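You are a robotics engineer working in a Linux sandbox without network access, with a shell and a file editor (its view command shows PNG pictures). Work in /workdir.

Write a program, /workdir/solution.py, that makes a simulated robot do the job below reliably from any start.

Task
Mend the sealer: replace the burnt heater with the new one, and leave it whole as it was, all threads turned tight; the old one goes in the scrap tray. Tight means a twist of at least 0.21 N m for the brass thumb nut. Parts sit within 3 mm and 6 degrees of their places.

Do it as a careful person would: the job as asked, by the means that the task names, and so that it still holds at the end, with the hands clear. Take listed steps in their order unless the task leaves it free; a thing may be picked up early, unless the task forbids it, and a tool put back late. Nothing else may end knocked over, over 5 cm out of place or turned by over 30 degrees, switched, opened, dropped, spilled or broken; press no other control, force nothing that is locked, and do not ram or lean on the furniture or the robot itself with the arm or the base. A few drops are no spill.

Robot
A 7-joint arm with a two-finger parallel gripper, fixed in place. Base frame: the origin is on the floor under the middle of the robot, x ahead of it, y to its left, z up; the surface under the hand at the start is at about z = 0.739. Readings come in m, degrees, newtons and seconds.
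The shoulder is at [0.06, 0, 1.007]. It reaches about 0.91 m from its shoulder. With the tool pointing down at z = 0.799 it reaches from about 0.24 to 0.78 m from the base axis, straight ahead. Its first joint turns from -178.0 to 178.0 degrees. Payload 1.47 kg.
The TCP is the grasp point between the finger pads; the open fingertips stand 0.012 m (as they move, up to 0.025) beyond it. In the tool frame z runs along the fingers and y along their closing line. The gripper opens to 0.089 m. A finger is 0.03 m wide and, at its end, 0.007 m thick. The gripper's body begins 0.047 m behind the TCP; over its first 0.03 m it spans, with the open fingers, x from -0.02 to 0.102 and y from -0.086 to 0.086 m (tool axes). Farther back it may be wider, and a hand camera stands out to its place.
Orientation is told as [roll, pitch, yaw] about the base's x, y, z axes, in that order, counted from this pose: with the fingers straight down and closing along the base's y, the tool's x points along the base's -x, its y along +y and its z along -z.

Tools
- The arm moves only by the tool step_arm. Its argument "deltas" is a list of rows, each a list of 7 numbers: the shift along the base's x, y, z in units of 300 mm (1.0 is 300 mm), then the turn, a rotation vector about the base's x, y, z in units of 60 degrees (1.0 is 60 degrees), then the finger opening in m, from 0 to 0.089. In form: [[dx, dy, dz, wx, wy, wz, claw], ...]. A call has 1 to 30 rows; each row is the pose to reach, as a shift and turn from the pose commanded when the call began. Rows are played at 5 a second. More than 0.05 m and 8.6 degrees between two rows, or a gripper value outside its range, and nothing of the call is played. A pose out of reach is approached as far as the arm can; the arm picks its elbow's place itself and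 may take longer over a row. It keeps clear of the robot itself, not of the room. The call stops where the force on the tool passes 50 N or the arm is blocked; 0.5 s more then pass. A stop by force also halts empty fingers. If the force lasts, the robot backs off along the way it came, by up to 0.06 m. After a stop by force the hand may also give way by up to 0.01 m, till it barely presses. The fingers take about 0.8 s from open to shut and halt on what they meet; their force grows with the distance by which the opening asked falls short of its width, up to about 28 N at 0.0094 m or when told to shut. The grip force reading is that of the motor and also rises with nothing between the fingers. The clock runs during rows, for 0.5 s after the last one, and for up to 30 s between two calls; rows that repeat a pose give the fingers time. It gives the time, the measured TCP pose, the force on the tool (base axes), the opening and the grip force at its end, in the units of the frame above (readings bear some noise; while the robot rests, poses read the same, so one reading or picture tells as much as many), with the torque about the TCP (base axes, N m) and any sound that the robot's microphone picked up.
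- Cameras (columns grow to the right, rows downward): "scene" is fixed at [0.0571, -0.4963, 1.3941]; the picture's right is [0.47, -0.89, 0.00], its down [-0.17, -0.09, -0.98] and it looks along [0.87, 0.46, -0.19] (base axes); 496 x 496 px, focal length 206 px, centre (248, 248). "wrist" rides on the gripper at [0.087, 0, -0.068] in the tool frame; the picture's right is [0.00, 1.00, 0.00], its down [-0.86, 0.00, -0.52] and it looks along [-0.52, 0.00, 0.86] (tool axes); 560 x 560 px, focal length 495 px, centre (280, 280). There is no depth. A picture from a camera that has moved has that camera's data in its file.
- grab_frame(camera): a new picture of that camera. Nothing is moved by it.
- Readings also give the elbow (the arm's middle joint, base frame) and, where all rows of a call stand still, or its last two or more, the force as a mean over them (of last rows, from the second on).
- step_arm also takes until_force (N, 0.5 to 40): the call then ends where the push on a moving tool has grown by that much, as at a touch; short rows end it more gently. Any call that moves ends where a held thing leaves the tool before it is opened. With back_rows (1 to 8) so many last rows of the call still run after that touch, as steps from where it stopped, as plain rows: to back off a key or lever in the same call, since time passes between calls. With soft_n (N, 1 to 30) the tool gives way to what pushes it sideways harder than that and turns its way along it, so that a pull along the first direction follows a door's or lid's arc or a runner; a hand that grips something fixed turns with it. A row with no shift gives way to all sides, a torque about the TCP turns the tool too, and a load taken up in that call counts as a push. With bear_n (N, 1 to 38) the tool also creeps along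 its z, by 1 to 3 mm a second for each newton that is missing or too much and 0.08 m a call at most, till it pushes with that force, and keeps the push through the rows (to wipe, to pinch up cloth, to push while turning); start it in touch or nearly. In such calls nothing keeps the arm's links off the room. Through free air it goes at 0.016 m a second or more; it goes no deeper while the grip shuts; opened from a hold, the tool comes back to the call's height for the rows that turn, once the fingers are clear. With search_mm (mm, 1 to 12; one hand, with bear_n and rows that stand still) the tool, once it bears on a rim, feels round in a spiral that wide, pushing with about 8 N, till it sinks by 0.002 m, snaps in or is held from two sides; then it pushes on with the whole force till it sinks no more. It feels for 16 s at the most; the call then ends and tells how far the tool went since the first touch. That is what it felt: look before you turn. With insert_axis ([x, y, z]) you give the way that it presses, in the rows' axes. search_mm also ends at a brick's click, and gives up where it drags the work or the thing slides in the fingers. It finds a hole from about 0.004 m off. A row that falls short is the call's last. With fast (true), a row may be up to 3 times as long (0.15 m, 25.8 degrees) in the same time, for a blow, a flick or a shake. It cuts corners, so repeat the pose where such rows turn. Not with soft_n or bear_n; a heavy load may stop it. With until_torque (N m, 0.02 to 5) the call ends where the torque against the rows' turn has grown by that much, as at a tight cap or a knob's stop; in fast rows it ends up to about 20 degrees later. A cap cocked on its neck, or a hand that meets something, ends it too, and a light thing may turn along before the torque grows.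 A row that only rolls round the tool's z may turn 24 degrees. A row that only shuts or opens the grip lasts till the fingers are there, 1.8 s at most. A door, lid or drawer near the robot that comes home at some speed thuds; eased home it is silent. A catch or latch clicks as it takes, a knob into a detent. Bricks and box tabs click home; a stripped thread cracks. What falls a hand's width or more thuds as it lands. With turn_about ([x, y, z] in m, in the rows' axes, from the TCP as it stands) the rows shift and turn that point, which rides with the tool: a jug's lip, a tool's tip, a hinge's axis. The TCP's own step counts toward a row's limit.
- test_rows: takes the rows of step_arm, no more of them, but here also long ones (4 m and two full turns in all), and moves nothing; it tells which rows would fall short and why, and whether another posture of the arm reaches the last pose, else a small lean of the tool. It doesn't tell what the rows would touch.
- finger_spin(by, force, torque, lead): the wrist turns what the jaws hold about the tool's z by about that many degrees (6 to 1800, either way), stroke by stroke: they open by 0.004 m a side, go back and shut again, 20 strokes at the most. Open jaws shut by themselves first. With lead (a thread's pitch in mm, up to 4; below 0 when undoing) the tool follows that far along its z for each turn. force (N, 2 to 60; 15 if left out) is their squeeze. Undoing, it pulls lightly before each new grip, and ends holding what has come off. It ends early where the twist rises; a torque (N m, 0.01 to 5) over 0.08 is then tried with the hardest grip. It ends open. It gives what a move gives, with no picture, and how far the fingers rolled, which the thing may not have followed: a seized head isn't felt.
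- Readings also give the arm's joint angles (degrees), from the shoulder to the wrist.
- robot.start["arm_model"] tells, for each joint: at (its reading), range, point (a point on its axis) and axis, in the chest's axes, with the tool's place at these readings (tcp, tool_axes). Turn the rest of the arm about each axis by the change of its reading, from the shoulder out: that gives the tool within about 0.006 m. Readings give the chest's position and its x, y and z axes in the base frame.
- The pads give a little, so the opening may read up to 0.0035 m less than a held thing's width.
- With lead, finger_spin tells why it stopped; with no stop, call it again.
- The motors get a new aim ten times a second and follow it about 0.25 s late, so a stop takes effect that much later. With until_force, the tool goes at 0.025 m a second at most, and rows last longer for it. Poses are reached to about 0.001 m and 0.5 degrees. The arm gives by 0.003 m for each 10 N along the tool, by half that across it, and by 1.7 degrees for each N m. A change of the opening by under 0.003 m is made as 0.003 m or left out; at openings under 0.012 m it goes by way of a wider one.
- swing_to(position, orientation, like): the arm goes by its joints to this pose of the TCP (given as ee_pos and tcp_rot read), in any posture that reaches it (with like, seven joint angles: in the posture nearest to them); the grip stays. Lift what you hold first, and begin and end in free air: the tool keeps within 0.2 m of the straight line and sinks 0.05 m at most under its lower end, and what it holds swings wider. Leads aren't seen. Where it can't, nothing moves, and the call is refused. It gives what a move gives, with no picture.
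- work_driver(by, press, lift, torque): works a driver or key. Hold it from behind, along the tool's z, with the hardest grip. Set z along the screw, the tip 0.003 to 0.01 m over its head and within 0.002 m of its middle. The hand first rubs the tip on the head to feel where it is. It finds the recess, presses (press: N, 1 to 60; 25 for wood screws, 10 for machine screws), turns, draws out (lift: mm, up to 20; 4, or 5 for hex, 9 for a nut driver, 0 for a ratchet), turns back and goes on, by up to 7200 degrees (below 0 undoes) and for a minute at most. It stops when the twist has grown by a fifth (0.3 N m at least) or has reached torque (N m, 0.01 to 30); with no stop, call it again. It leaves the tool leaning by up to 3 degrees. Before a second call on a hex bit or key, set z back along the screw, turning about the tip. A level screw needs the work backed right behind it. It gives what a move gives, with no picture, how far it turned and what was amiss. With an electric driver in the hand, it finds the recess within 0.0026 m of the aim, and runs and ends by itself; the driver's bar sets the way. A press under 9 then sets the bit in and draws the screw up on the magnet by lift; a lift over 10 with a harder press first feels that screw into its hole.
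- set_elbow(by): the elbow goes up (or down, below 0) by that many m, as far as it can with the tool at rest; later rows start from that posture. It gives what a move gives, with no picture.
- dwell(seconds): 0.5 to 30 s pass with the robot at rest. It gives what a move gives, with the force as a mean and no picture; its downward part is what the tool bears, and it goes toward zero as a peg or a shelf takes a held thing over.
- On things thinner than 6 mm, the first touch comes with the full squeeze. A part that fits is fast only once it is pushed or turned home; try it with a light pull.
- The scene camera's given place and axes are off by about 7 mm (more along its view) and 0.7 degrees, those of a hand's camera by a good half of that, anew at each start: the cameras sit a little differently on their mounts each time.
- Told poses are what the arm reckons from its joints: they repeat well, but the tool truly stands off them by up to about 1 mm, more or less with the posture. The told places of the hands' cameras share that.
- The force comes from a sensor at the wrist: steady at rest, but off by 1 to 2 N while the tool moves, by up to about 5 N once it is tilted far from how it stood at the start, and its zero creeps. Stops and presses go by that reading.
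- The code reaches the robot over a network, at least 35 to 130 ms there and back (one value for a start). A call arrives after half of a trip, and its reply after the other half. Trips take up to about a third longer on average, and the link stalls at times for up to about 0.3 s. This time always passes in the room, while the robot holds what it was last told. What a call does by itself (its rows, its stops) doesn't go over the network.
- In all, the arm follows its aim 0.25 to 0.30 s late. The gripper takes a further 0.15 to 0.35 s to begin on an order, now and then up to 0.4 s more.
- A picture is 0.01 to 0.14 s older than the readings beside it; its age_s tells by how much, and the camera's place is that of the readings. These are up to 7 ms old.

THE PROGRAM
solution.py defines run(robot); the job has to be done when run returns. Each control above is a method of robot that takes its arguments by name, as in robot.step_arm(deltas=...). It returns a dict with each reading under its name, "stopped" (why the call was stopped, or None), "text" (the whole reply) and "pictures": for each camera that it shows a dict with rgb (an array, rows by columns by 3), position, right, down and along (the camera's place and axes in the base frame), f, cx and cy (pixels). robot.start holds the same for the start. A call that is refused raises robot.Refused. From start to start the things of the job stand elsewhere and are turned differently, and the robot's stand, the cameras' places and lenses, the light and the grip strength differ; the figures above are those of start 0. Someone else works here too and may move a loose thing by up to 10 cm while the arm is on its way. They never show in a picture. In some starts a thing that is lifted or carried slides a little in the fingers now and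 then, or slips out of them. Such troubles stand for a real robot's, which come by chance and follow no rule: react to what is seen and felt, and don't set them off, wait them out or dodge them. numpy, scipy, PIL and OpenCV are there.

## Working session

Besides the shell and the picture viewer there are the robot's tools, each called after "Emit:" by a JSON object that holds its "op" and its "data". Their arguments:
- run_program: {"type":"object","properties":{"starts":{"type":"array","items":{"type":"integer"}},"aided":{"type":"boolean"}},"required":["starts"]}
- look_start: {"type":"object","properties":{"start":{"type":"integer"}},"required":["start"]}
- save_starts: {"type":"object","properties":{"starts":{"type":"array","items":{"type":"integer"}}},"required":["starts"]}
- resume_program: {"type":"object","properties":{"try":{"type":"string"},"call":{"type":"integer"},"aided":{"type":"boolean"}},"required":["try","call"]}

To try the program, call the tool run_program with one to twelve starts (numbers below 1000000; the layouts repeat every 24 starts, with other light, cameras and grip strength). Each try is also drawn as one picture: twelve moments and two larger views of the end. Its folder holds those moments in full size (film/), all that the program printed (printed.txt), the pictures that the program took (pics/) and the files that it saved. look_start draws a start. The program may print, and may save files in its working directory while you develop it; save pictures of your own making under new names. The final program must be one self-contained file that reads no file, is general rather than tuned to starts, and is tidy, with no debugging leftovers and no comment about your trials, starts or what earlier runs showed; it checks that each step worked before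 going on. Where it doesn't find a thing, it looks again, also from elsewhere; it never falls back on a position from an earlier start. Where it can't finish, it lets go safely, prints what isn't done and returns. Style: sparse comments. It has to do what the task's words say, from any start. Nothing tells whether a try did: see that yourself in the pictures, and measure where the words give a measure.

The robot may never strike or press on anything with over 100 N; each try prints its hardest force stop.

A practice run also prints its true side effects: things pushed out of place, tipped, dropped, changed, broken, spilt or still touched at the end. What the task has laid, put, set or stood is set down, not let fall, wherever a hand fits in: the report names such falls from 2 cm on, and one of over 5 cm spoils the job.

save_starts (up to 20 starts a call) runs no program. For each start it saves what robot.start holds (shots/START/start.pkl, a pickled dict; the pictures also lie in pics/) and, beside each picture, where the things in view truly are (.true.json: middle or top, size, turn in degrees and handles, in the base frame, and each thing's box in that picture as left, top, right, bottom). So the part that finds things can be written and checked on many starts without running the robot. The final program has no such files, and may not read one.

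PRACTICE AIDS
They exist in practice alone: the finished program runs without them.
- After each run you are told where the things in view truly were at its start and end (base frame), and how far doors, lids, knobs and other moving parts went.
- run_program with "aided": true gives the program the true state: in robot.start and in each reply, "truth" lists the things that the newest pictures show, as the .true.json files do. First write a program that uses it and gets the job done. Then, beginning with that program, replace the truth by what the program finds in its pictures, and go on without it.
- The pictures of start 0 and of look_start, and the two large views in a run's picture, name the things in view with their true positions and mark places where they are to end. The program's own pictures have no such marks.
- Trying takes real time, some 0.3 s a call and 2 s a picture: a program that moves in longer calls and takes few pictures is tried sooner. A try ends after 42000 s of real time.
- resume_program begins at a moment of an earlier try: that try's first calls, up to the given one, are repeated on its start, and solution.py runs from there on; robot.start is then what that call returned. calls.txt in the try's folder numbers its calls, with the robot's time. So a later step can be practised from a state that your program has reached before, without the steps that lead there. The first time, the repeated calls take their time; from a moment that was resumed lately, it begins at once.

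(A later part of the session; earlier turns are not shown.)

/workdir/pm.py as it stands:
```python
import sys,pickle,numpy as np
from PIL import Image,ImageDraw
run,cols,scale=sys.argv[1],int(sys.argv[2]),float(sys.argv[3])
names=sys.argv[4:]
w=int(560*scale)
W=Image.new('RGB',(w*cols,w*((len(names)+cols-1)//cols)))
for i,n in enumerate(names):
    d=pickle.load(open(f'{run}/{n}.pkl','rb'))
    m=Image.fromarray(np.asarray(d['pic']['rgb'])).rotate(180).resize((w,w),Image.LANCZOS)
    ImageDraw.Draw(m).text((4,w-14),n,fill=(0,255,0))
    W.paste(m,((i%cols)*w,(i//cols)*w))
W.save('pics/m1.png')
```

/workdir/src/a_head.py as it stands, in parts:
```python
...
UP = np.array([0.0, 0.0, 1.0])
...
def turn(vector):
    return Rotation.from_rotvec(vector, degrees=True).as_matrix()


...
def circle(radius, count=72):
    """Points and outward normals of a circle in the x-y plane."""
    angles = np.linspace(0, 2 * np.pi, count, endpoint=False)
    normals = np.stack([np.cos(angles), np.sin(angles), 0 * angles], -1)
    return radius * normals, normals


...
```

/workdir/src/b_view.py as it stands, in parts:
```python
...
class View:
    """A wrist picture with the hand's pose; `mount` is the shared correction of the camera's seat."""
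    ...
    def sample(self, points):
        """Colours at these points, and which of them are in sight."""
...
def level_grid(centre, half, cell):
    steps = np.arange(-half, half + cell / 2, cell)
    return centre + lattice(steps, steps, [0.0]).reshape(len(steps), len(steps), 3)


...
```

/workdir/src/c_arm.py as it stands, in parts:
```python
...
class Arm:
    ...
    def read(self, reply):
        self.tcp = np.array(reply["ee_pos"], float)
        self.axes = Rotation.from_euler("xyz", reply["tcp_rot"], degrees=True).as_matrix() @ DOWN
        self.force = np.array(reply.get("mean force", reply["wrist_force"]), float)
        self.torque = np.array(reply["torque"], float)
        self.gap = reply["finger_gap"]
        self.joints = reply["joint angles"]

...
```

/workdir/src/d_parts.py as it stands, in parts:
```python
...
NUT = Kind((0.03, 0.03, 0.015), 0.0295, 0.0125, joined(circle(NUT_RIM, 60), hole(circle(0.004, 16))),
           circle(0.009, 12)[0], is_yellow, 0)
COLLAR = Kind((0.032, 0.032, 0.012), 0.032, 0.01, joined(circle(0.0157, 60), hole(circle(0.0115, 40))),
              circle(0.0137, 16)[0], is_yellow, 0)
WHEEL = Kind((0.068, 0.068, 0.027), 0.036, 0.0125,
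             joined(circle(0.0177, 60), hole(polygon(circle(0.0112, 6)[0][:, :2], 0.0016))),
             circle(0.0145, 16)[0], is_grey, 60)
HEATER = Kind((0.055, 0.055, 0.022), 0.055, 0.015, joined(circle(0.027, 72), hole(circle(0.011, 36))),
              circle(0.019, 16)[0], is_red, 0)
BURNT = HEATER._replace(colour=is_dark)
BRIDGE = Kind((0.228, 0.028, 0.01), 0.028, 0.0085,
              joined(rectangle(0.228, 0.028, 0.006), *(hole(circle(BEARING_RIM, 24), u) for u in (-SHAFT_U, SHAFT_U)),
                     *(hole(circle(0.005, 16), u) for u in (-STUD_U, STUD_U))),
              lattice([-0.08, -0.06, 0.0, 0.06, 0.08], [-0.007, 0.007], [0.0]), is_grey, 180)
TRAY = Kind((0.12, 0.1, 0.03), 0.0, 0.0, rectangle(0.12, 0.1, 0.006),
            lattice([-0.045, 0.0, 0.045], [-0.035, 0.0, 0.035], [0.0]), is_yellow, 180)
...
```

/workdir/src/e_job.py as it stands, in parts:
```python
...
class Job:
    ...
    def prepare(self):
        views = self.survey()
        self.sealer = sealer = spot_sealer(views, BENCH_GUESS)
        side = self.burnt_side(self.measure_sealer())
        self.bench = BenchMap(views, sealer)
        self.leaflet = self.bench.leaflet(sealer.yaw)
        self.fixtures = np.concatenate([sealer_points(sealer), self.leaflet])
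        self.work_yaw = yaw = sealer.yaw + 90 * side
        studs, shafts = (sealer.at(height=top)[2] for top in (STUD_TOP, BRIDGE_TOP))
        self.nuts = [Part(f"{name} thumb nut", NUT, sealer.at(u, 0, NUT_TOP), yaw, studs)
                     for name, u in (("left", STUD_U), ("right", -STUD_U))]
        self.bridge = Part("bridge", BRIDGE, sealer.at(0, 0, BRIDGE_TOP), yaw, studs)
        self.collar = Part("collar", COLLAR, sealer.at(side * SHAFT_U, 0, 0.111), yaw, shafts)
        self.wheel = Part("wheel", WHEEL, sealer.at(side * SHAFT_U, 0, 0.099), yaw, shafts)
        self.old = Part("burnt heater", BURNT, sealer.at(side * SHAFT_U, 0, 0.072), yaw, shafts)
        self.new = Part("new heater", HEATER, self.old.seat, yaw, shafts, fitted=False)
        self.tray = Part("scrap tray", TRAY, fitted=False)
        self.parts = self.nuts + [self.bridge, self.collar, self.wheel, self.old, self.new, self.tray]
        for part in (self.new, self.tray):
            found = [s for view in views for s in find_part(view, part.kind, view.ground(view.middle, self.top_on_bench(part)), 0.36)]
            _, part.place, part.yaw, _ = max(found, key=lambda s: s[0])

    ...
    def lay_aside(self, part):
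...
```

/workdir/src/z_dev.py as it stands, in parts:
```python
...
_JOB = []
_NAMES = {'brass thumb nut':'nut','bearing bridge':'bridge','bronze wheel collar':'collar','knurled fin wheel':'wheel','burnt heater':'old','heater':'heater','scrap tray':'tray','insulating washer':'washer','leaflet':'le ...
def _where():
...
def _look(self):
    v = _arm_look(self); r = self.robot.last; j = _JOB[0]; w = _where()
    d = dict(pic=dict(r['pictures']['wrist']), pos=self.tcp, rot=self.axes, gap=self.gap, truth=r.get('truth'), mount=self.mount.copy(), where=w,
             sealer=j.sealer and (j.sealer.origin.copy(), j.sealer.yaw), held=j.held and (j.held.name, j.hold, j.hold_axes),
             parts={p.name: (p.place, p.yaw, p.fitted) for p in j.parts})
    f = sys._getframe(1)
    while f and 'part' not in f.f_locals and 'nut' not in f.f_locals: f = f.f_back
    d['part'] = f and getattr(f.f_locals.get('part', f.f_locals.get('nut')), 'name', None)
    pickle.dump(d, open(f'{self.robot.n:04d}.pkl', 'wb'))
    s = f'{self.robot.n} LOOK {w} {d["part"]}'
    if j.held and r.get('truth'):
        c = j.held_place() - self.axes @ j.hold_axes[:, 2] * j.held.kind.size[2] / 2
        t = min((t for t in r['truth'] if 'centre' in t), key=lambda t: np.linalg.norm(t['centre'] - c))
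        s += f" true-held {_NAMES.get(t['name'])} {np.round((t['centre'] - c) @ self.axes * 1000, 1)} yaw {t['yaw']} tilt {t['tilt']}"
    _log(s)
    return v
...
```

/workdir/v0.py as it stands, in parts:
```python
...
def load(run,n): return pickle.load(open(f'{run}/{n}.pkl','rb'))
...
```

```bash
cd /workdir; for s in 0 5 13; do echo == $s; grep "true-held" runs/008_start$s/log.txt | sed 's/LOOK //; s/true-held//; s/thumb nut//' | awk '{$3="";print}' | cut -c1-90 | grep -v "unscrew " | tail -n 14; tail -n 40 runs/008_start$s/log.txt | grep '^[0-9]' | tail -n 3 | cut -c1-200; done; grep "screw_on" runs/008_start13/log.txt | grep -v pick_up | tail -n 24 | cut -d' ' -f1,3-12 | cut -c1-130
```

```text
== 0
280 lay_aside.set_down  nut [-0.5 0.2 -0.4] yaw 148.0 tilt 1
297 lift_off  bridge [-0.5 -0.3 -0.8] yaw -77.0 tilt 0
300 lift_off.draw_off  bridge [-0. -0.3 -0.4] yaw -77.0 tilt 0
306 lay_aside.set_down  bridge [-0.6 -0.6 -0.2] yaw -77.0 tilt 0
323 lift_off  collar [-0. 0.2 -0.8] yaw -77.0 tilt 0
326 lift_off.draw_off  collar [-0. -0.1 -0.8] yaw -77.0 tilt 0
332 lay_aside.set_down  collar [-0.1 0.1 -0.4] yaw -77.0 tilt 0
346 lift_off  wheel [-0. 0.5 -0.3] yaw -77.0 tilt 0
349 lift_off.draw_off  wheel [-0.2 -0.3 0. ] yaw -77.0 tilt 0
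355 lay_aside.set_down  wheel [ 0.1 -0.4 -0.1] yaw -77.0 tilt 0
369 lift_off  heater old [-0. 0.3 -0.8] yaw -77.0 tilt 0
372 lift_off.draw_off  heater old [-1. -0.3 0. ] yaw -77.0 tilt 0
378 scrap.lay_aside.set_down  heater old [-0.2 -0.4 0.1] yaw -77.0 tilt 0
396 scrap.pick_up  heater old [-0. -0.4 -0.8] yaw -77.0 tilt 0
396 LOOK scrap.pick_up burnt heater true-held old [-0.  -0.4 -0.8] yaw -77.0 tilt 0
397 t541 scrap.pick_up.travel p-196.4,-159.9,57.7 r0.0,20.1,103.2 F0.3,-0.3,-1.9 T-0.02,-0.05,0.04 g54.7 q-17,107,61  
398 t542 scrap.go_over p-196.7,-160.1,185.3 r-0.2,20.1,102.9 F-0.1,-0.3,-0.3 T0.03,-0.05,0.05 g0.0 q-18,103,57 heard: thud stopped in row 5: the held thing left the tool; the commanded 
== 5
370 lay_aside.set_down  bridge [-0.6 -0.1 0.5] yaw -45.0 tilt 0
387 lift_off  collar [-0.4 0.3 0.2] yaw -45.0 tilt 0
390 lift_off.draw_off  collar [ 0.3 0.3 -0.8] yaw -45.0 tilt 0
396 lay_aside.set_down  collar [0.1 0.4 0.4] yaw -45.0 tilt 0
408 lift_off  wheel [-0.4 0.1 -0.3] yaw -45.0 tilt 0
411 lift_off.draw_off  wheel [-0.6 0. -0.3] yaw -45.0 tilt 0
417 lay_aside.set_down  wheel [-0.6 0.7 -0.4] yaw -45.0 tilt 0
434 lift_off  heater old [-0.4 0.2 0.2] yaw -45.0 tilt 0
437 lift_off.draw_off  heater old [0. 0.1 0.3] yaw -45.0 tilt 0
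440 scrap.sight  tray old [ 0.3 0. -0.1] yaw -80.0 tilt 0
446 scrap.set_down  heater old [-0.2 0.5 0.2] yaw -80.0 tilt 0
462 fit.pick_up  heater heater [-0.8 0.2 -0.4] yaw -91.0 tilt 0
469 fit.slide_on  heater heater [-0.5 0.3 -1. ] yaw -165.0 tilt 0
472 fit.slide_on  heater heater [-0.3 -0. 0. ] yaw -166.0 tilt 0
470 t731 fit.slide_on p41.6,0.4,119.0 r0.1,40.5,135.4 F-0.1,-0.1,-2.8 T-0.06,-0.08,0.01 g54.5 q-44,86,89  
471 t735 fit.slide_on p41.2,0.4,106.1 r0.2,39.8,135.3 F-1.8,-0.3,-2.3 T0.01,-0.01,0.01 g54.5 q-43,86,89  stopped in row 16: the force on the tool changed by as much as
472 LOOK fit.slide_on new heater true-held heater [-0.3 -0.   0. ] yaw -166.0 tilt 0
== 13
446 fit.pick_up  collar [ 0.4 0.3 -1. ] yaw -133.0 tilt 0
451 fit.slide_on  collar [-0. 0.3 -0.8] yaw -133.0 tilt 0
453 fit.slide_on  collar [ 0. -0.5 -0.1] yaw -133.0 tilt 0
469 fit.pick_up  bridge [-0.3 0.1 -1. ] yaw -134.0 tilt 0
476 fit.slide_on  bridge [-0.3 0. -0.8] yaw -133.0 tilt 0
479 fit.slide_on  bridge [ 0. -0.2 -1.2] yaw -133.0 tilt 0
495 screw_on.pick_up  nut [-0.1 -0.4 -0.5] yaw 62.0 tilt 0
503 screw_on.slide_on  nut [ 0.2 -0.3 0. ] yaw -94.0 tilt 0
505 screw_on.slide_on  nut [ 0.2 0.5 -0.1] yaw -94.0 tilt 0
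508 screw_on  nut [ 0.1 -0.4 -0.9] yaw 46.0 tilt 0
519 screw_on  nut [-1.2 -0.5 -1.2] yaw -175.0 tilt 0
530 screw_on  nut [-0.7 -0.5 -0.4] yaw -35.0 tilt 0
592 screw_on  nut [ 0. -0.5 -0.3] yaw -94.0 tilt 0
605 screw_on  nut [ 0.5 0. -0.6] yaw -101.0 tilt 0
618 t889 screw_on.pick_up.reach_down.settle.travel p-220.0,-19.5,27.2 r-0.3,-0.1,46.2 F0.4,0.1,-0.1 T-0.01,0.04,-0.02 g45.7 q-23,59,56  
619 t890 screw_on.pick_up.reach_down.settle.travel p-220.1,-19.7,26.9 r0.2,0.4,46.7 F0.1,0.2,0.2 T0.01,0.04,-0.02 g45.7 q-24,59,56  
620 t892 screw_on.pick_up.close_on.jaws p-220.7,-20.1,27.5 r0.2,0.4,46.7 F0.1,0.0,0.2 T-0.01,0.02,-0.02 g0.0 q-24,59,56  
586 screw_on.stroke p100.0,0.0,149.3 r0.0,0.2,176.9 F0.3,0.0,0.3 T-0.02,0.04,-0.02 g38.9 q-3,71,-38  
587 screw_on.stroke p99.9,-0.3,149.3 r-0.1,0.0,-109.7 F0.4,0.1,0.3 T-0.02,0.05,-0.02 g38.9 q10,71,-107  
588 screw_on.settle.travel p99.9,-0.1,149.5 r0.0,0.0,-110.0 F0.4,0.1,0.3 T-0.03,0.06,-0.02 g38.9 q10,71,-107  
589 screw_on.jaws p100.0,0.0,149.6 r0.0,0.0,-110.0 F0.5,1.1,0.2 T-0.02,0.00,-0.01 g28.8 q10,71,-107  
590 screw_on.stroke p100.1,0.1,149.1 r0.1,0.1,103.3 F0.2,-0.3,0.4 T-0.03,0.01,-0.01 g28.8 q-14,71,32  
591 screw_on.stroke p100.1,0.1,149.0 r0.2,0.1,71.2 F0.5,0.6,0.1 T0.14,0.30,-0.14 g28.8 q-20,71,62  stopped in
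592 screw_on left thumb nut true-held nut [ 0.  -0.5
593 screw_on.jaws p100.1,0.1,149.0 r0.2,0.1,71.8 F0.1,0.1,0.1 T0.00,0.03,-0.02 g38.2 q-20,71,61  
594 screw_on.settle.travel p100.1,-0.2,149.2 r0.1,-0.1,160.5 F0.1,0.0,0.3 T-0.01,0.03,-0.02 g38.2 q-4,71,-22  
595 screw_on.settle.travel p100.1,-0.2,149.1 r0.1,-0.1,160.4 F0.1,0.0,0.3 T-0.01,0.03,-0.02 g38.2 q-4,71,-22  
596 screw_on.settle.travel p100.0,-0.1,149.1 r-0.4,0.1,159.9 F0.1,0.1,0.0 T0.00,0.03,-0.02 g38.2 q-4,71,-22  
597 screw_on.settle.travel p99.7,-0.1,149.0 r0.1,-0.1,159.9 F0.1,-0.1,0.2 T-0.02,0.02,-0.01 g38.2 q-4,71,-21  
598 screw_on p99.7,-0.1,149.1 r0.1,-0.1,159.9 F0.1,0.0,0.1 T-0.01,0.03,-0.02 g38.2 q-4,71,-21  
599 screw_on.close_on.jaws p100.0,-0.2,149.1 r0.1,-0.1,159.9 F0.6,0.2,0.2 T0.16,-0.01,-0.02 g29.2 q-4,71,-21  
600 screw_on.stroke p100.0,-0.1,149.1 r0.1,-0.1,158.3 F0.4,-0.2,0.2 T0.11,-0.05,0.08 g29.2 q-5,71,-20  
601 screw_on.stroke p100.0,-0.2,149.1 r0.0,-0.1,156.6 F0.4,-0.1,0.1 T0.03,-0.05,0.34 g29.2 q-5,71,-18  
602 screw_on.stroke p100.0,-0.2,149.1 r0.0,-0.1,154.4 F-0.1,0.1,0.2 T0.10,-0.05,0.25 g29.2 q-5,71,-16  
603 screw_on.stroke p100.0,-0.1,149.1 r0.0,-0.1,153.0 F-0.4,0.2,0.2 T0.01,0.06,0.39 g29.2 q-6,71,-15  
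604 screw_on.stroke p100.0,-0.1,149.0 r0.1,-0.1,150.8 F-0.4,0.3,0.2 T0.05,-0.03,0.48 g29.2 q-6,71,-13  
605 screw_on left thumb nut true-held nut [ 0.5  0.
606 screw_on.let_go.jaws p100.1,-0.0,149.1 r0.0,-0.1,149.8 F0.2,0.1,0.1 T-0.01,0.04,-0.02 g43.2 q-6,71,-12  
607 screw_on.let_go.travel p99.0,0.6,177.4 r0.1,-0.1,149.8 F0.4,-0.1,-0.1 T-0.04,0.04,-0.02 g43.2 q-6,68,-12  
   self.screw_on(nut)
 File "solution.py", line 950, in screw_on
```

```bash
cd /workdir
grep -E "^(60[89]|61[0-7]) " runs/008_start13/log.txt | cut -d' ' -f1-4 ; python3 - <<'E'
import pickle,glob
for s in (0,5,13):
  last={}
  for f in sorted(glob.glob(f'runs/008_start{s}/0*.pkl'))[-2:] if s==13 else []:
    d=pickle.load(open(f,'rb'))
    print(f[-8:],d['where'],[t['centre'] for t in d['truth'] if t['name']=='brass thumb nut'])
E
grep LOOK runs/008_start13/log.txt | grep -E "fit|screw_on.(pick|slide)" | cut -d' ' -f1,3,4 | tr '\n' ';'
```

```text
608 t880 screw_on.pick_up.go_over p-220.5,-19.6,87.6
609 t881 screw_on.pick_up p-220.4,-19.6,87.4
610 LOOK screw_on.pick_up.sight right
611 t882 screw_on.pick_up.reach_down.settle.travel p-220.7,-19.3,52.8
612 t883 screw_on.pick_up.reach_down.settle.travel p-220.7,-19.4,51.5
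613 t884 screw_on.pick_up.reach_down.settle.travel p-219.9,-20.5,52.8
614 t885 screw_on.pick_up.reach_down.settle.travel p-219.9,-19.5,52.2
615 t887 screw_on.pick_up.reach_down p-220.2,-18.8,27.4
616 t888 screw_on.pick_up.reach_down.settle.travel p-220.0,-19.1,27.1
617 t889 screw_on.pick_up.reach_down.settle.travel p-219.9,-20.3,26.9
0605.pkl screw_on [[0.561, -0.42, 0.875], [0.326, -0.639, 0.753]]
0610.pkl screw_on.pick_up.sight [[0.561, -0.42, 0.875], [0.326, -0.639, 0.753]]
391 fit.pick_up.sight new;402 fit.pick_up new;409 fit.slide_on new;413 fit.slide_on new;418 fit.pick_up.sight wheel;424 fit.pick_up wheel;429 fit.slide_on wheel;432 fit.slide_on wheel;437 fit.pick_up.sight collar;446 fit.pick_up collar;451 fit.slide_on collar;453 fit.slide_on collar;458 fit.pick_up.sight bridge;469 fit.pick_up bridge;476 fit.slide_on bridge;479 fit.slide_on bridge;484 screw_on.pick_up.sight left;495 screw_on.pick_up left;503 screw_on.slide_on left;505 screw_on.slide_on left;610 screw_on.pick_up.sight right;
```

```bash
cd /workdir; python3 pm.py runs/008_start13 5 0.6 0391 0418 0437 0458 0484 0409 0429 0451 0476 0503
```

```text
(no output)
```

View /workdir/pics/m1.png

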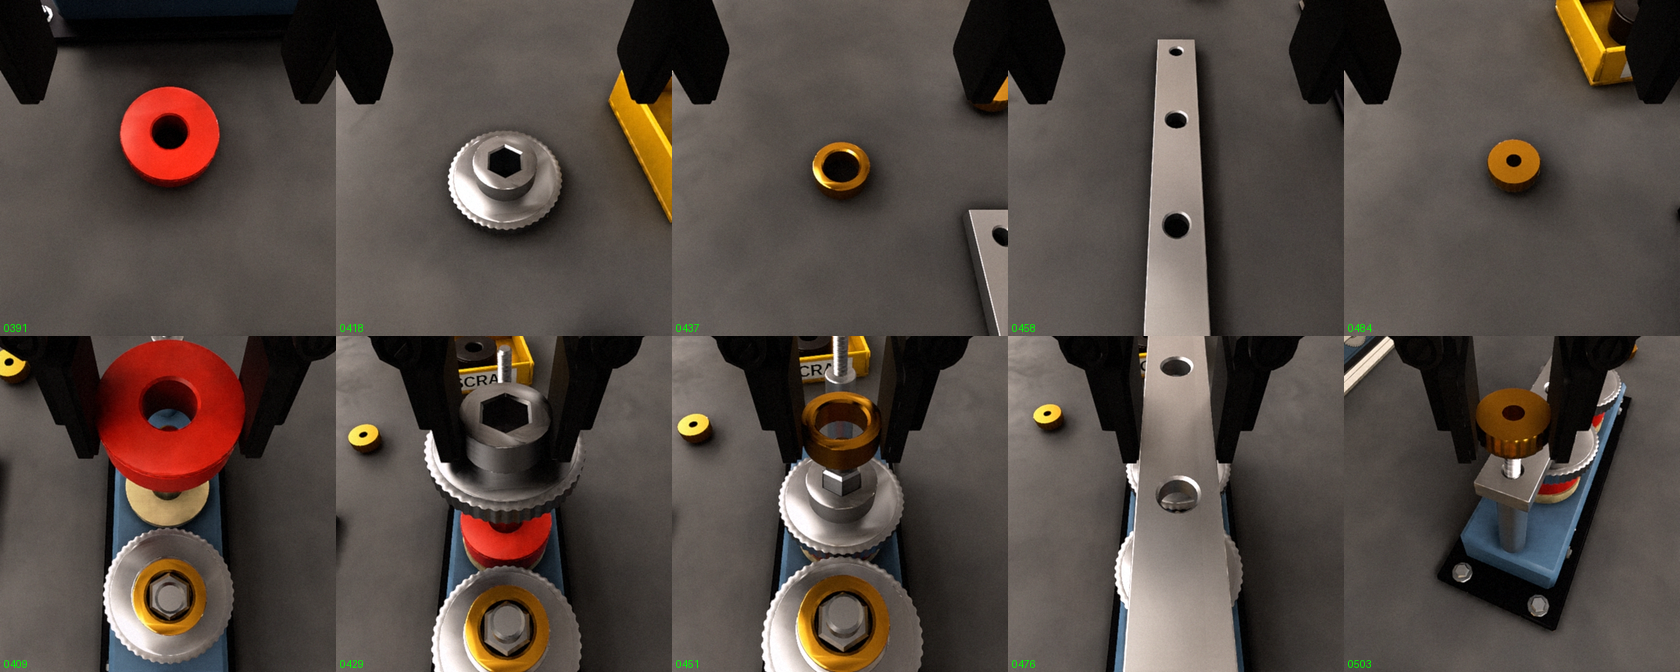

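```bash
cd /workdir; cat > lib.py <<'E'
import glob,pickle,time,sys
exec(''.join(open(f).read() for f in sorted(glob.glob('/workdir/src/[a-y]_*.py'))))
np.set_printoptions(precision=2,suppress=True,linewidth=200)
K={'left thumb nut':NUT,'right thumb nut':NUT,'bridge':BRIDGE,'collar':COLLAR,'wheel':WHEEL,'burnt heater':BURNT,'new heater':HEATER,'scrap tray':TRAY}
TN={'left thumb nut':'brass thumb nut','right thumb nut':'brass thumb nut','bridge':'bearing bridge','collar':'bronze wheel collar','wheel':'knurled fin wheel','burnt heater':'burnt heater','new heater':'heater','scrap tray':'scrap tray'}
def shots(pat):
    for f in sorted(glob.glob(f'/workdir/runs/{pat}/[0-9]*.pkl')):
        d=pickle.load(open(f,'rb')); d['id']=f.split('/')[-2].replace('_start','s')+'/'+f[-8:-4]; yield d
def mk(d): return View(d['pic'],d['pos'],d['rot'],d['gap'],d['mount'])
E
cat > t3.py <<'E'
from lib import *
tiles={}
for d in shots('008_*'):
    if d['held'] and d['where'] in('lay_aside.set_down','scrap.lay_aside.set_down','scrap.set_down') or (d['where']=='fit.pick_up' and d['part']=='new heater'):
        n,h,A=d['held']; P=d['pos']+d['rot']@h; R=d['rot']@A
    elif d['where'].endswith('pick_up.sight'):
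        n=d['part']; P,y,_=d['parts'][n]; R=turn(UP*y)
    else: continue
    if n=='bridge': P=P+R@[0.0345*(1 if (R[:,0]@d['rot'][:,0])>0 else -1),0,0]
    half=0.032 if 'heater' in n else 0.02
    g=level_grid(np.zeros(3),half,half/100)[:200,:200]
    im=mk(d).sample(P+g@R.T)[0].clip(0,255); im=(255*(im/255)**0.7).astype('u1').copy()
    pts=K[n].outline[0] if n!='bridge' else K[n].outline[0]-[0.0345,0,0]
    for p in pts[::2]: cv2.circle(im,(int(round(p[1]/half*100+100)),int(round(p[0]/half*100+100))),0,(0,255,0),1)
    tiles.setdefault(n.split()[-1] if 'nut' in n else n,[]).append(im)
rows=[np.hstack((v[:3]+v[3:][-2:]+[0*v[0]]*5)[:4]) for v in tiles.values()]
cv2.imwrite('pics/m1.png',np.hstack([np.vstack(rows[:3]),np.vstack(rows[3:])])[...,::-1])
E
python3 t3.py
```

```text
(no output)
```

View /workdir/pics/m1.png

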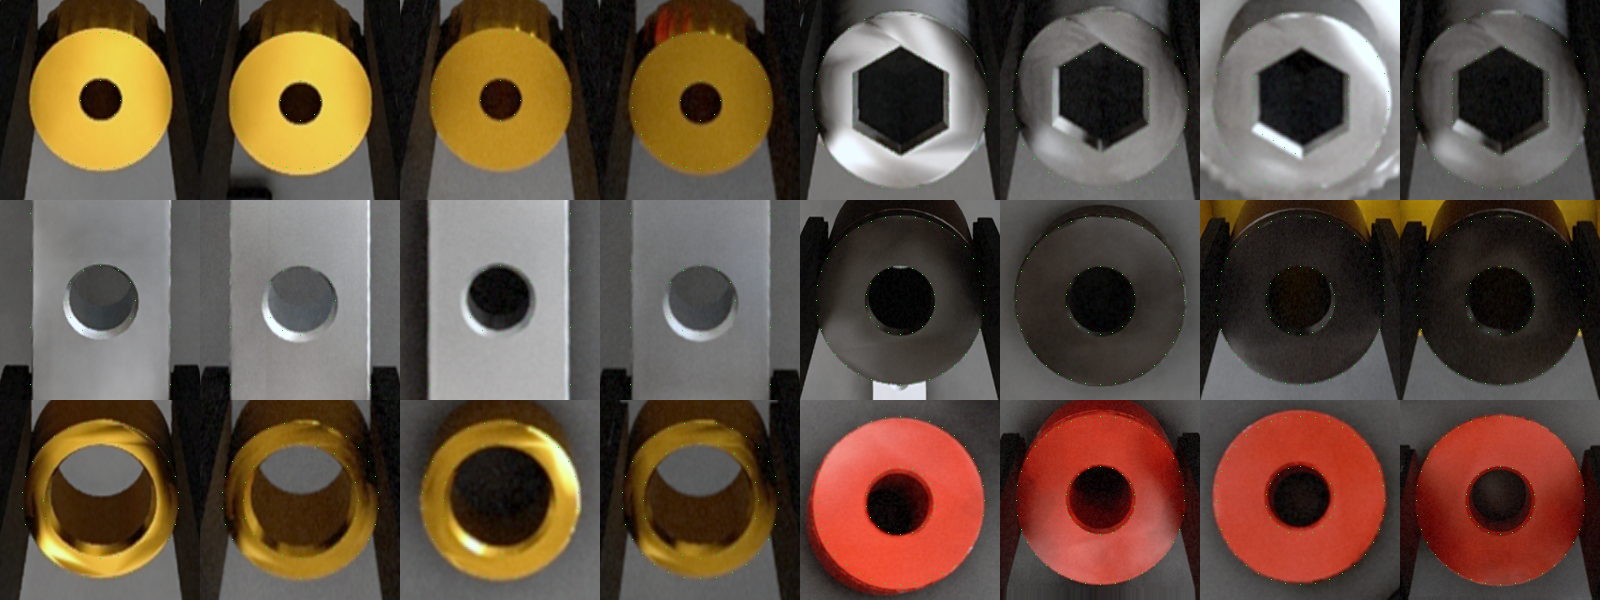

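```bash
cd /workdir && ls && cat build.sh && cat src/a_head.py src/b_view.py
```

```text
base.py
build.sh
lib.py
mont.py
pics
pm.py
runs
shots
solution.py
src
start0
survey_aided.py
t1.py
t2.py
t3.py
tab.py
v0.py
#!/bin/sh
# build.sh [final]
cd /workdir
if [ "$1" = final ]; then cat src/[a-y]_*.py > solution.py; else cat src/*.py > solution.py; fi
python3 -c "import ast;ast.parse(open('solution.py').read());exec(open('solution.py').read())"
"""Replace the burnt heater of the fin wheel sealer."""
from collections import namedtuple
from itertools import combinations

import cv2
import numpy as np
from scipy import ndimage
from scipy.optimize import least_squares
from scipy.spatial import cKDTree
from scipy.spatial.transform import Rotation

UP = np.array([0.0, 0.0, 1.0])
DOWN = np.diag([-1.0, 1.0, -1.0])
OPEN = 0.089
BENCH_GUESS = 0.74

# The sealer, in metres from its middle and above the bench.
STUD_U, SHAFT_U = 0.1, 0.0345
BASE_TOP, BRIDGE_TOP, NUT_TOP, STUD_TOP = 0.04, 0.122, 0.137, 0.139
NUT_RIM, BEARING_RIM = 0.0137, 0.007


class Failure(Exception):
    """A step that could not be done."""


def turn(vector):
    return Rotation.from_rotvec(vector, degrees=True).as_matrix()


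def turn_between(start, end):
    return Rotation.from_matrix(end @ start.T).as_rotvec(degrees=True)


def heading(yaw):
    return turn(UP * yaw)[:, 0]


def yaw_of(vector):
    return float(np.degrees(np.arctan2(vector[1], vector[0])))


def wrap(angle, period=360.0):
    return (angle + period / 2) % period - period / 2


def hand_axes(yaw, lean=0.0):
    """Tool axes with the camera facing yaw; lean swings the fingertips to the camera's side."""
    return turn(UP * yaw) @ turn([0.0, lean, 0.0]) @ DOWN


def tip_length(gap):
    """How far the fingertips stand beyond the TCP; they move on an arc."""
    return np.sqrt(0.055 ** 2 - (gap / 2 - 0.009) ** 2) - 0.03


def circle(radius, count=72):
    """Points and outward normals of a circle in the x-y plane."""
    angles = np.linspace(0, 2 * np.pi, count, endpoint=False)
    normals = np.stack([np.cos(angles), np.sin(angles), 0 * angles], -1)
    return radius * normals, normals


def polygon(corners, spacing):
    """Points and outward normals along a counter-clockwise polygon in the x-y plane."""
    points, normals = [], []
    for a, b in zip(corners, np.roll(corners, -1, 0)):
        length = np.linalg.norm(b - a)
        for t in np.linspace(0, 1, int(length / spacing) + 3)[1:-1]:
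            points.append([*(a + t * (b - a)), 0.0])
            normals.append([(b - a)[1] / length, (a - b)[0] / length, 0.0])
    return np.array(points), np.array(normals)


def rectangle(length, width, spacing):
    return polygon(np.array([[1, 1], [-1, 1], [-1, -1], [1, -1]]) * [length / 2, width / 2], spacing)


def lattice(*axes):
    return np.stack(np.meshgrid(*axes, indexing="ij"), -1).reshape(-1, len(axes))


def white_balanced(rgb):
    """Take out the colour cast, judged by the nearly grey mid tones."""
    small = cv2.resize(rgb, (70, 70), interpolation=cv2.INTER_AREA).reshape(-1, 3)
    greys = small[(small.min(1) > 0.7 * small.max(1)) & (small.min(1) > 35) & (small.max(1) < 160)]
    if len(greys) < 100:
        return rgb
    return rgb / np.median(greys / greys.mean(1, keepdims=True), axis=0)


class View:
    """A wrist picture with the hand's pose; `mount` is the shared correction of the camera's seat."""

    def __init__(self, picture, tcp, axes, gap, mount):
        self.rgb = white_balanced(cv2.GaussianBlur(np.asarray(picture["rgb"], np.float32), (0, 0), 0.6))
        self.focal = picture["f"]
        self.middle = np.array([picture["cx"], picture["cy"]]) - 0.5
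        self.told_eye = np.array(picture["position"], float)
        self.told_axes = np.array([picture["right"], picture["down"], picture["along"]], float).T
        self.tcp, self.tool, self.mount = tcp, axes, mount
        self.clear = np.ones(self.rgb.shape[:2], np.uint8)
        tip = tip_length(gap)
        for side in (-1, 1):
            inner = gap / 2 - 0.001
            pad = lattice([-0.017, 0.017], [inner, inner + 0.013], [tip - 0.04, tip + 0.002])
            link = lattice([-0.019, 0.019], [inner, inner + 0.04], [-0.04, tip - 0.035])
            for box in (pad, link):
                pixels = self.project(tcp + box * [1, side, 1] @ axes.T)
                cv2.fillConvexPoly(self.clear, cv2.convexHull(pixels.astype(np.int32)), 0)

    @property
    def eye(self):
        return self.told_eye + self.told_axes @ self.mount[:3]

    @property
    def axes(self):
        return self.told_axes @ turn(self.mount[3:])

    def project(self, points):
        local = (points - self.eye) @ self.axes
        return self.middle + self.focal * local[..., :2] / np.maximum(local[..., 2:], 0.005)

    def ground(self, pixels, height):
        """Where the rays through these pixels meet a level plane."""
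        flat = (pixels - self.middle) / self.focal
        rays = np.concatenate([flat, np.ones_like(flat[..., :1])], -1) @ self.axes.T
        return self.eye + rays * (height - self.eye[2]) / rays[..., 2:]

    def sample(self, points):
        """Colours at these points, and which of them are in sight."""
        pixels = self.project(points).astype(np.float32)
        grid = pixels if pixels.ndim == 3 else pixels[None]
        colours = cv2.remap(self.rgb, grid, None, cv2.INTER_CUBIC, borderMode=cv2.BORDER_REPLICATE)
        seen = cv2.remap(self.clear, grid, None, cv2.INTER_NEAREST) > 0
        return colours.reshape(points.shape), seen.reshape(points.shape[:-1])


def level_grid(centre, half, cell):
    steps = np.arange(-half, half + cell / 2, cell)
    return centre + lattice(steps, steps, [0.0]).reshape(len(steps), len(steps), 3)


def is_yellow(rgb):
    r, g, b = np.moveaxis(rgb, -1, 0)
    return (r > 45) & (g > 0.42 * r) & (g < 1.05 * r) & (b < 0.62 * g) & (b < 0.5 * r)


def is_red(rgb):
    r, g, b = np.moveaxis(rgb, -1, 0)
    return (r > 60) & (g < 0.42 * r) & (b < 0.45 * r) & (g - b < 0.17 * r)


def is_blue(rgb):
    r, g, b = np.moveaxis(rgb, -1, 0)
    return (b > 35) & (b > 1.25 * r) & (g > 1.1 * r)


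def is_dark(rgb):
    return rgb.max(-1) < 75


def is_grey(rgb):
    return rgb.min(-1) > 0.6 * rgb.max(-1)


def shifted_sum(maps, layers, offsets):
    """Sum of maps[layer], each read at its offset."""
    pad = int(np.abs(offsets).max()) + 1
    padded = np.pad(maps, ((0, 0), (pad, pad), (pad, pad)))
    rows, cols = maps.shape[1:]
    total = np.zeros((rows, cols), np.float32)
    for layer, (i, j) in zip(layers, np.rint(offsets).astype(int) + pad):
        total += padded[layer, i:i + rows, j:j + cols]
    return total


def match_outline(view, outline, face, colour, centre, half, cell, yaws=(0.0,), count=3):
    """Best (score, place, yaw) of a level outline near centre whose face points have that colour."""
    points, normals = outline
    grid = level_grid(centre, half + np.linalg.norm(points, axis=1).max(), cell)
    rgb, seen = view.sample(grid)
    tone = np.log(cv2.GaussianBlur(rgb, (0, 0), 0.7).clip(0) + 25)
    down, across = np.gradient(tone, axis=(0, 1))
    inside = ndimage.binary_erosion(seen, iterations=2)
    edges = []
    for angle in np.arange(16) * np.pi / 16:
        along = np.linalg.norm(down * np.cos(angle) + across * np.sin(angle), axis=-1)
        aside = np.linalg.norm(across * np.cos(angle) - down * np.sin(angle), axis=-1)
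        strength = (along - 2 * aside).clip(0)
        edges.append(np.where(inside, strength / (strength + 0.04), 0.25))
    edges = np.array(edges, np.float32)
    tinted = np.where(seen, colour(rgb), 0.5).astype(np.float32)[None]
    best, best_yaw = np.zeros(seen.shape), np.zeros(seen.shape)
    for yaw in yaws:
        spin = turn(UP * yaw).T
        facing = normals @ spin
        layers = np.rint(np.arctan2(facing[:, 1], facing[:, 0]) * 16 / np.pi).astype(int) % 16
        score = shifted_sum(edges, layers, (points @ spin)[:, :2] / cell) / len(points)
        score *= shifted_sum(tinted, [0] * len(face), (face @ spin)[:, :2] / cell) / len(face)
        best_yaw[score > best] = yaw
        best = np.maximum(best, score)
    peaks = np.argwhere((best == ndimage.maximum_filter(best, int(0.02 / cell))) & (best > 0.2))
    peaks = sorted(map(tuple, peaks), key=lambda at: -best[at])[:count]
    return [(best[at], grid[at], best_yaw[at]) for at in peaks]


def trace_edges(view, points, normals, span):
    """For each point the offset along its normal to the clearest edge, and that edge's strength."""
    steps = np.linspace(-span, span, 41)
    rgb, seen = view.sample(points[:, None] + normals[:, None] * steps[:, None])
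    slope = ndimage.gaussian_filter1d(np.sqrt(rgb.clip(0) + 10), 1.5, axis=1, order=1, mode="nearest")
    pixel = np.linalg.norm(points - view.eye, axis=1) / view.focal
    slope = np.linalg.norm(slope, axis=-1) * pixel[:, None] / (steps[1] - steps[0])
    best = np.argmax(slope * (1 - 0.5 * (steps / span) ** 2), axis=1)
    rows = np.arange(len(points))
    for _ in range(4):
        best = best.clip(1, len(steps) - 2)
        best += np.argmax(slope[rows[:, None], best[:, None] + [-1, 0, 1]], axis=1) - 1
    peaked = (best > 0) & (best < len(steps) - 1)
    return steps[best], slope[rows, best] * peaked, seen.all(axis=1)


def fit_outline(view, outline, place, yaw=0.0, turns=False, span=0.002):
    """Settle a level outline on the picture's edges: place, yaw and the share of it that fits."""
    pixel = np.linalg.norm(place - view.eye) / view.focal
    growth, share = 0.0, 0.0
    for reach in (max(span, 3 * pixel), max(span / 2, 2.5 * pixel), 2.5 * pixel):
        points, normals = (part @ turn(UP * yaw).T for part in outline)
        offsets, strength, seen = trace_edges(view, place + points + growth * normals, normals, reach)
        used = seen & (strength > 0.12)
        if used.sum() < 0.25 * len(points):
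            return place, yaw, 0.0
        terms = np.column_stack([normals[:, :2], np.ones(len(points)), np.cross(points, normals)[:, 2] * turns])
        weights = used.astype(float)
        for _ in range(8):
            step = np.linalg.lstsq(terms * weights[:, None], offsets * weights, rcond=None)[0]
            errors = (offsets - terms @ step) / pixel
            weights = used / np.sqrt(1 + (errors / 0.5) ** 2)
        place = place + [step[0], step[1], 0.0]
        growth += step[2]
        yaw += np.degrees(step[3])
        share = (used & (np.abs(errors) < 1.2)).sum() / max(seen.sum(), 0.6 * len(points))
    return place, yaw, share


class Sealer:
    """The sealer's frame: origin on the bench, yaw facing away from the robot, u to the left."""

    def __init__(self, origin, yaw):
        self.origin, self.yaw = np.array(origin, float), yaw

    def at(self, u=0.0, back=0.0, height=0.0):
        return self.origin + heading(self.yaw + 90) * u + heading(self.yaw) * back + UP * height

    def points(self, local):
        return self.origin + local @ np.array([heading(self.yaw + 90), heading(self.yaw), UP])


def spot_sealer(views, bench):
    """Two brass nuts the right way apart over a blue base, or None."""
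    nuts = []
    for view in views:
        centre = view.ground(view.middle, bench + NUT_TOP)
        nuts += match_outline(view, circle(NUT_RIM, 32), circle(0.009, 12)[0], is_yellow, centre, 0.33, 0.0015)
    base = lattice([-0.1, -0.09, -0.08, 0.08, 0.09, 0.1], [-0.028, -0.02, 0.02, 0.028], [BASE_TOP])
    best, best_score = None, 0.0
    for (first, a, _), (second, b, _) in combinations(nuts, 2):
        misfit = abs(np.linalg.norm(a - b) - 2 * STUD_U)
        if misfit > 0.016 or min(first, second) < 0.5:
            continue
        origin = (a + b) / 2 - UP * NUT_TOP
        sealer = Sealer(origin, yaw_of(origin) + wrap(yaw_of(a - b) + 90 - yaw_of(origin), 180))
        samples = [view.sample(sealer.points(base)) for view in views]
        blue = np.any([is_blue(rgb) & seen for rgb, seen in samples], axis=0).mean()
        if blue > 0.3 and first + second + blue - 10 * misfit > best_score:
            best, best_score = sealer, first + second + blue - 10 * misfit
    return best


class BenchMap:
    """Which cells of the bench around the sealer look bare, and where the leaflet stands."""

    CELL, HALF = 0.004, 0.6

    def __init__(self, views, sealer):
        self.grid = level_grid(sealer.origin, self.HALF, self.CELL)
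        self.bare = np.zeros(self.grid.shape[:2], bool)
        self.white = self.bare.copy()
        near = np.linalg.norm(self.grid - sealer.origin, axis=-1) < 0.25
        samples = [view.sample(self.grid) for view in views]
        level = np.median(np.concatenate([rgb[seen & near].mean(-1) for rgb, seen in samples]))
        for rgb, seen in samples:
            tone = cv2.blur(rgb, (3, 3))
            light = tone.mean(-1)
            even = ndimage.morphological_gradient(light, 3) < 0.25 * level
            neutral = tone.min(-1) > 0.8 * tone.max(-1)
            self.bare |= ndimage.binary_opening(seen & even & neutral & (light > 0.45 * level) & (light < 1.6 * level),
                                                iterations=4)
            self.white |= seen & is_grey(rgb) & (rgb.mean(-1) > 1.6 * level)
        labels = ndimage.label(self.bare)[0]
        self.bare = labels == np.bincount(labels[near & self.bare], minlength=2).argmax()
        hull = cv2.convexHull(np.argwhere(self.bare)[:, ::-1].astype(np.int32))
        top = cv2.fillConvexPoly(np.zeros(self.bare.shape, np.uint8), hull, 1)
        self.edge_distance = ndimage.distance_transform_edt(np.pad(top, 1))[1:-1, 1:-1] * self.CELL

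    def margin(self, points):
        """How far these points lie inside the part of the bench that was seen."""
        cells = np.rint((points - self.grid[0, 0])[..., :2] / self.CELL).astype(int).clip(0, len(self.grid) - 1)
        return self.edge_distance[cells[..., 0], cells[..., 1]]

    def leaflet(self, facing):
        """Points on the leaflet's two sheets, found by its white front edge with bare bench around."""
        sheet = lattice([0.006, 0.012], np.linspace(-0.2, 0.2, 21), [0.0])
        front = lattice([-0.02], np.linspace(-0.2, 0.2, 21), [0.0])
        ends = lattice([0.0, 0.01], [-0.26, -0.24, 0.24, 0.26], [0.0])
        maps = np.array([self.white, self.bare], np.float32)
        best = (0.0, None, None)
        for yaw in facing + np.arange(-40, 41, 2.0):
            white, before, beside = (shifted_sum(maps, [layer] * len(points), (points @ turn(UP * yaw).T)[:, :2] / self.CELL)
                                     / len(points) for layer, points in ((0, sheet), (1, front), (1, ends)))
            score = white * (0.3 + before) * (0.3 + beside) * (self.edge_distance > 0.0)
            if score.max() > best[0]:
                best = (score.max(), self.grid[np.unravel_index(score.argmax(), score.shape)], yaw)
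        score, foot, yaw = best
        if score < 0.3:
            return np.zeros((0, 3))
        slope, along = lattice(np.linspace(-1, 1, 29), np.linspace(-0.22, 0.22, 23)).T
        return foot + np.column_stack([0.096 * (1 + slope), along, 0.265 * (1 - np.abs(slope))]) @ turn(UP * yaw).T


def calibrate(views, sealer, mount, height_known):
    """Fit the camera's seat and the sealer's pose to the nuts and bearings; gives the error in pixels."""
    marks = [(u, NUT_TOP, NUT_RIM) for u in (-STUD_U, STUD_U)]
    bearings = [(u, BRIDGE_TOP, BEARING_RIM) for u in (-SHAFT_U, SHAFT_U)]
    bench = sealer.origin[2]
    error = np.inf
    for rough in (True, False):
        sightings = []
        for view in views:
            for u, height, radius in marks if rough else marks + bearings:
                place = sealer.at(u, 0, height)
                if rough:
                    found = match_outline(view, circle(radius, 32), circle(0.009, 12)[0], is_yellow, place, 0.025, 0.001)
                    if not found or found[0][0] < 0.4:
                        continue
                    place = found[0][1]
                place, _, share = fit_outline(view, circle(radius), place, span=0.002 if rough else 0.0008)
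                if share > 0.6 and view.sample(place + circle(radius)[0])[1].mean() > 0.85:
                    sightings.append((view, u, height, view.project(place), 1.0 if height == NUT_TOP else 0.4))
        if len(sightings) < max(3, len(views)):
            return np.inf

        def misfit(state):
            mount[:], sealer.origin[:], sealer.yaw = state[:6], state[6:9], state[9]
            seen = [(view.project(sealer.at(u, 0, height)) - pixel) * weight
                    for view, u, height, pixel, weight in sightings]
            beliefs = [state[:3] / 0.006, state[3:6] / 0.6, [(state[8] - bench) / (0.0001 if height_known else 0.015)]]
            return np.concatenate(seen + beliefs)

        fit = least_squares(misfit, [*mount, *sealer.origin, sealer.yaw], loss="soft_l1",
                            x_scale=[0.001] * 3 + [0.3] * 3 + [0.001] * 3 + [0.3])
        error = np.sqrt(np.mean(misfit(fit.x)[:2 * len(sightings)] ** 2))
    return error
```

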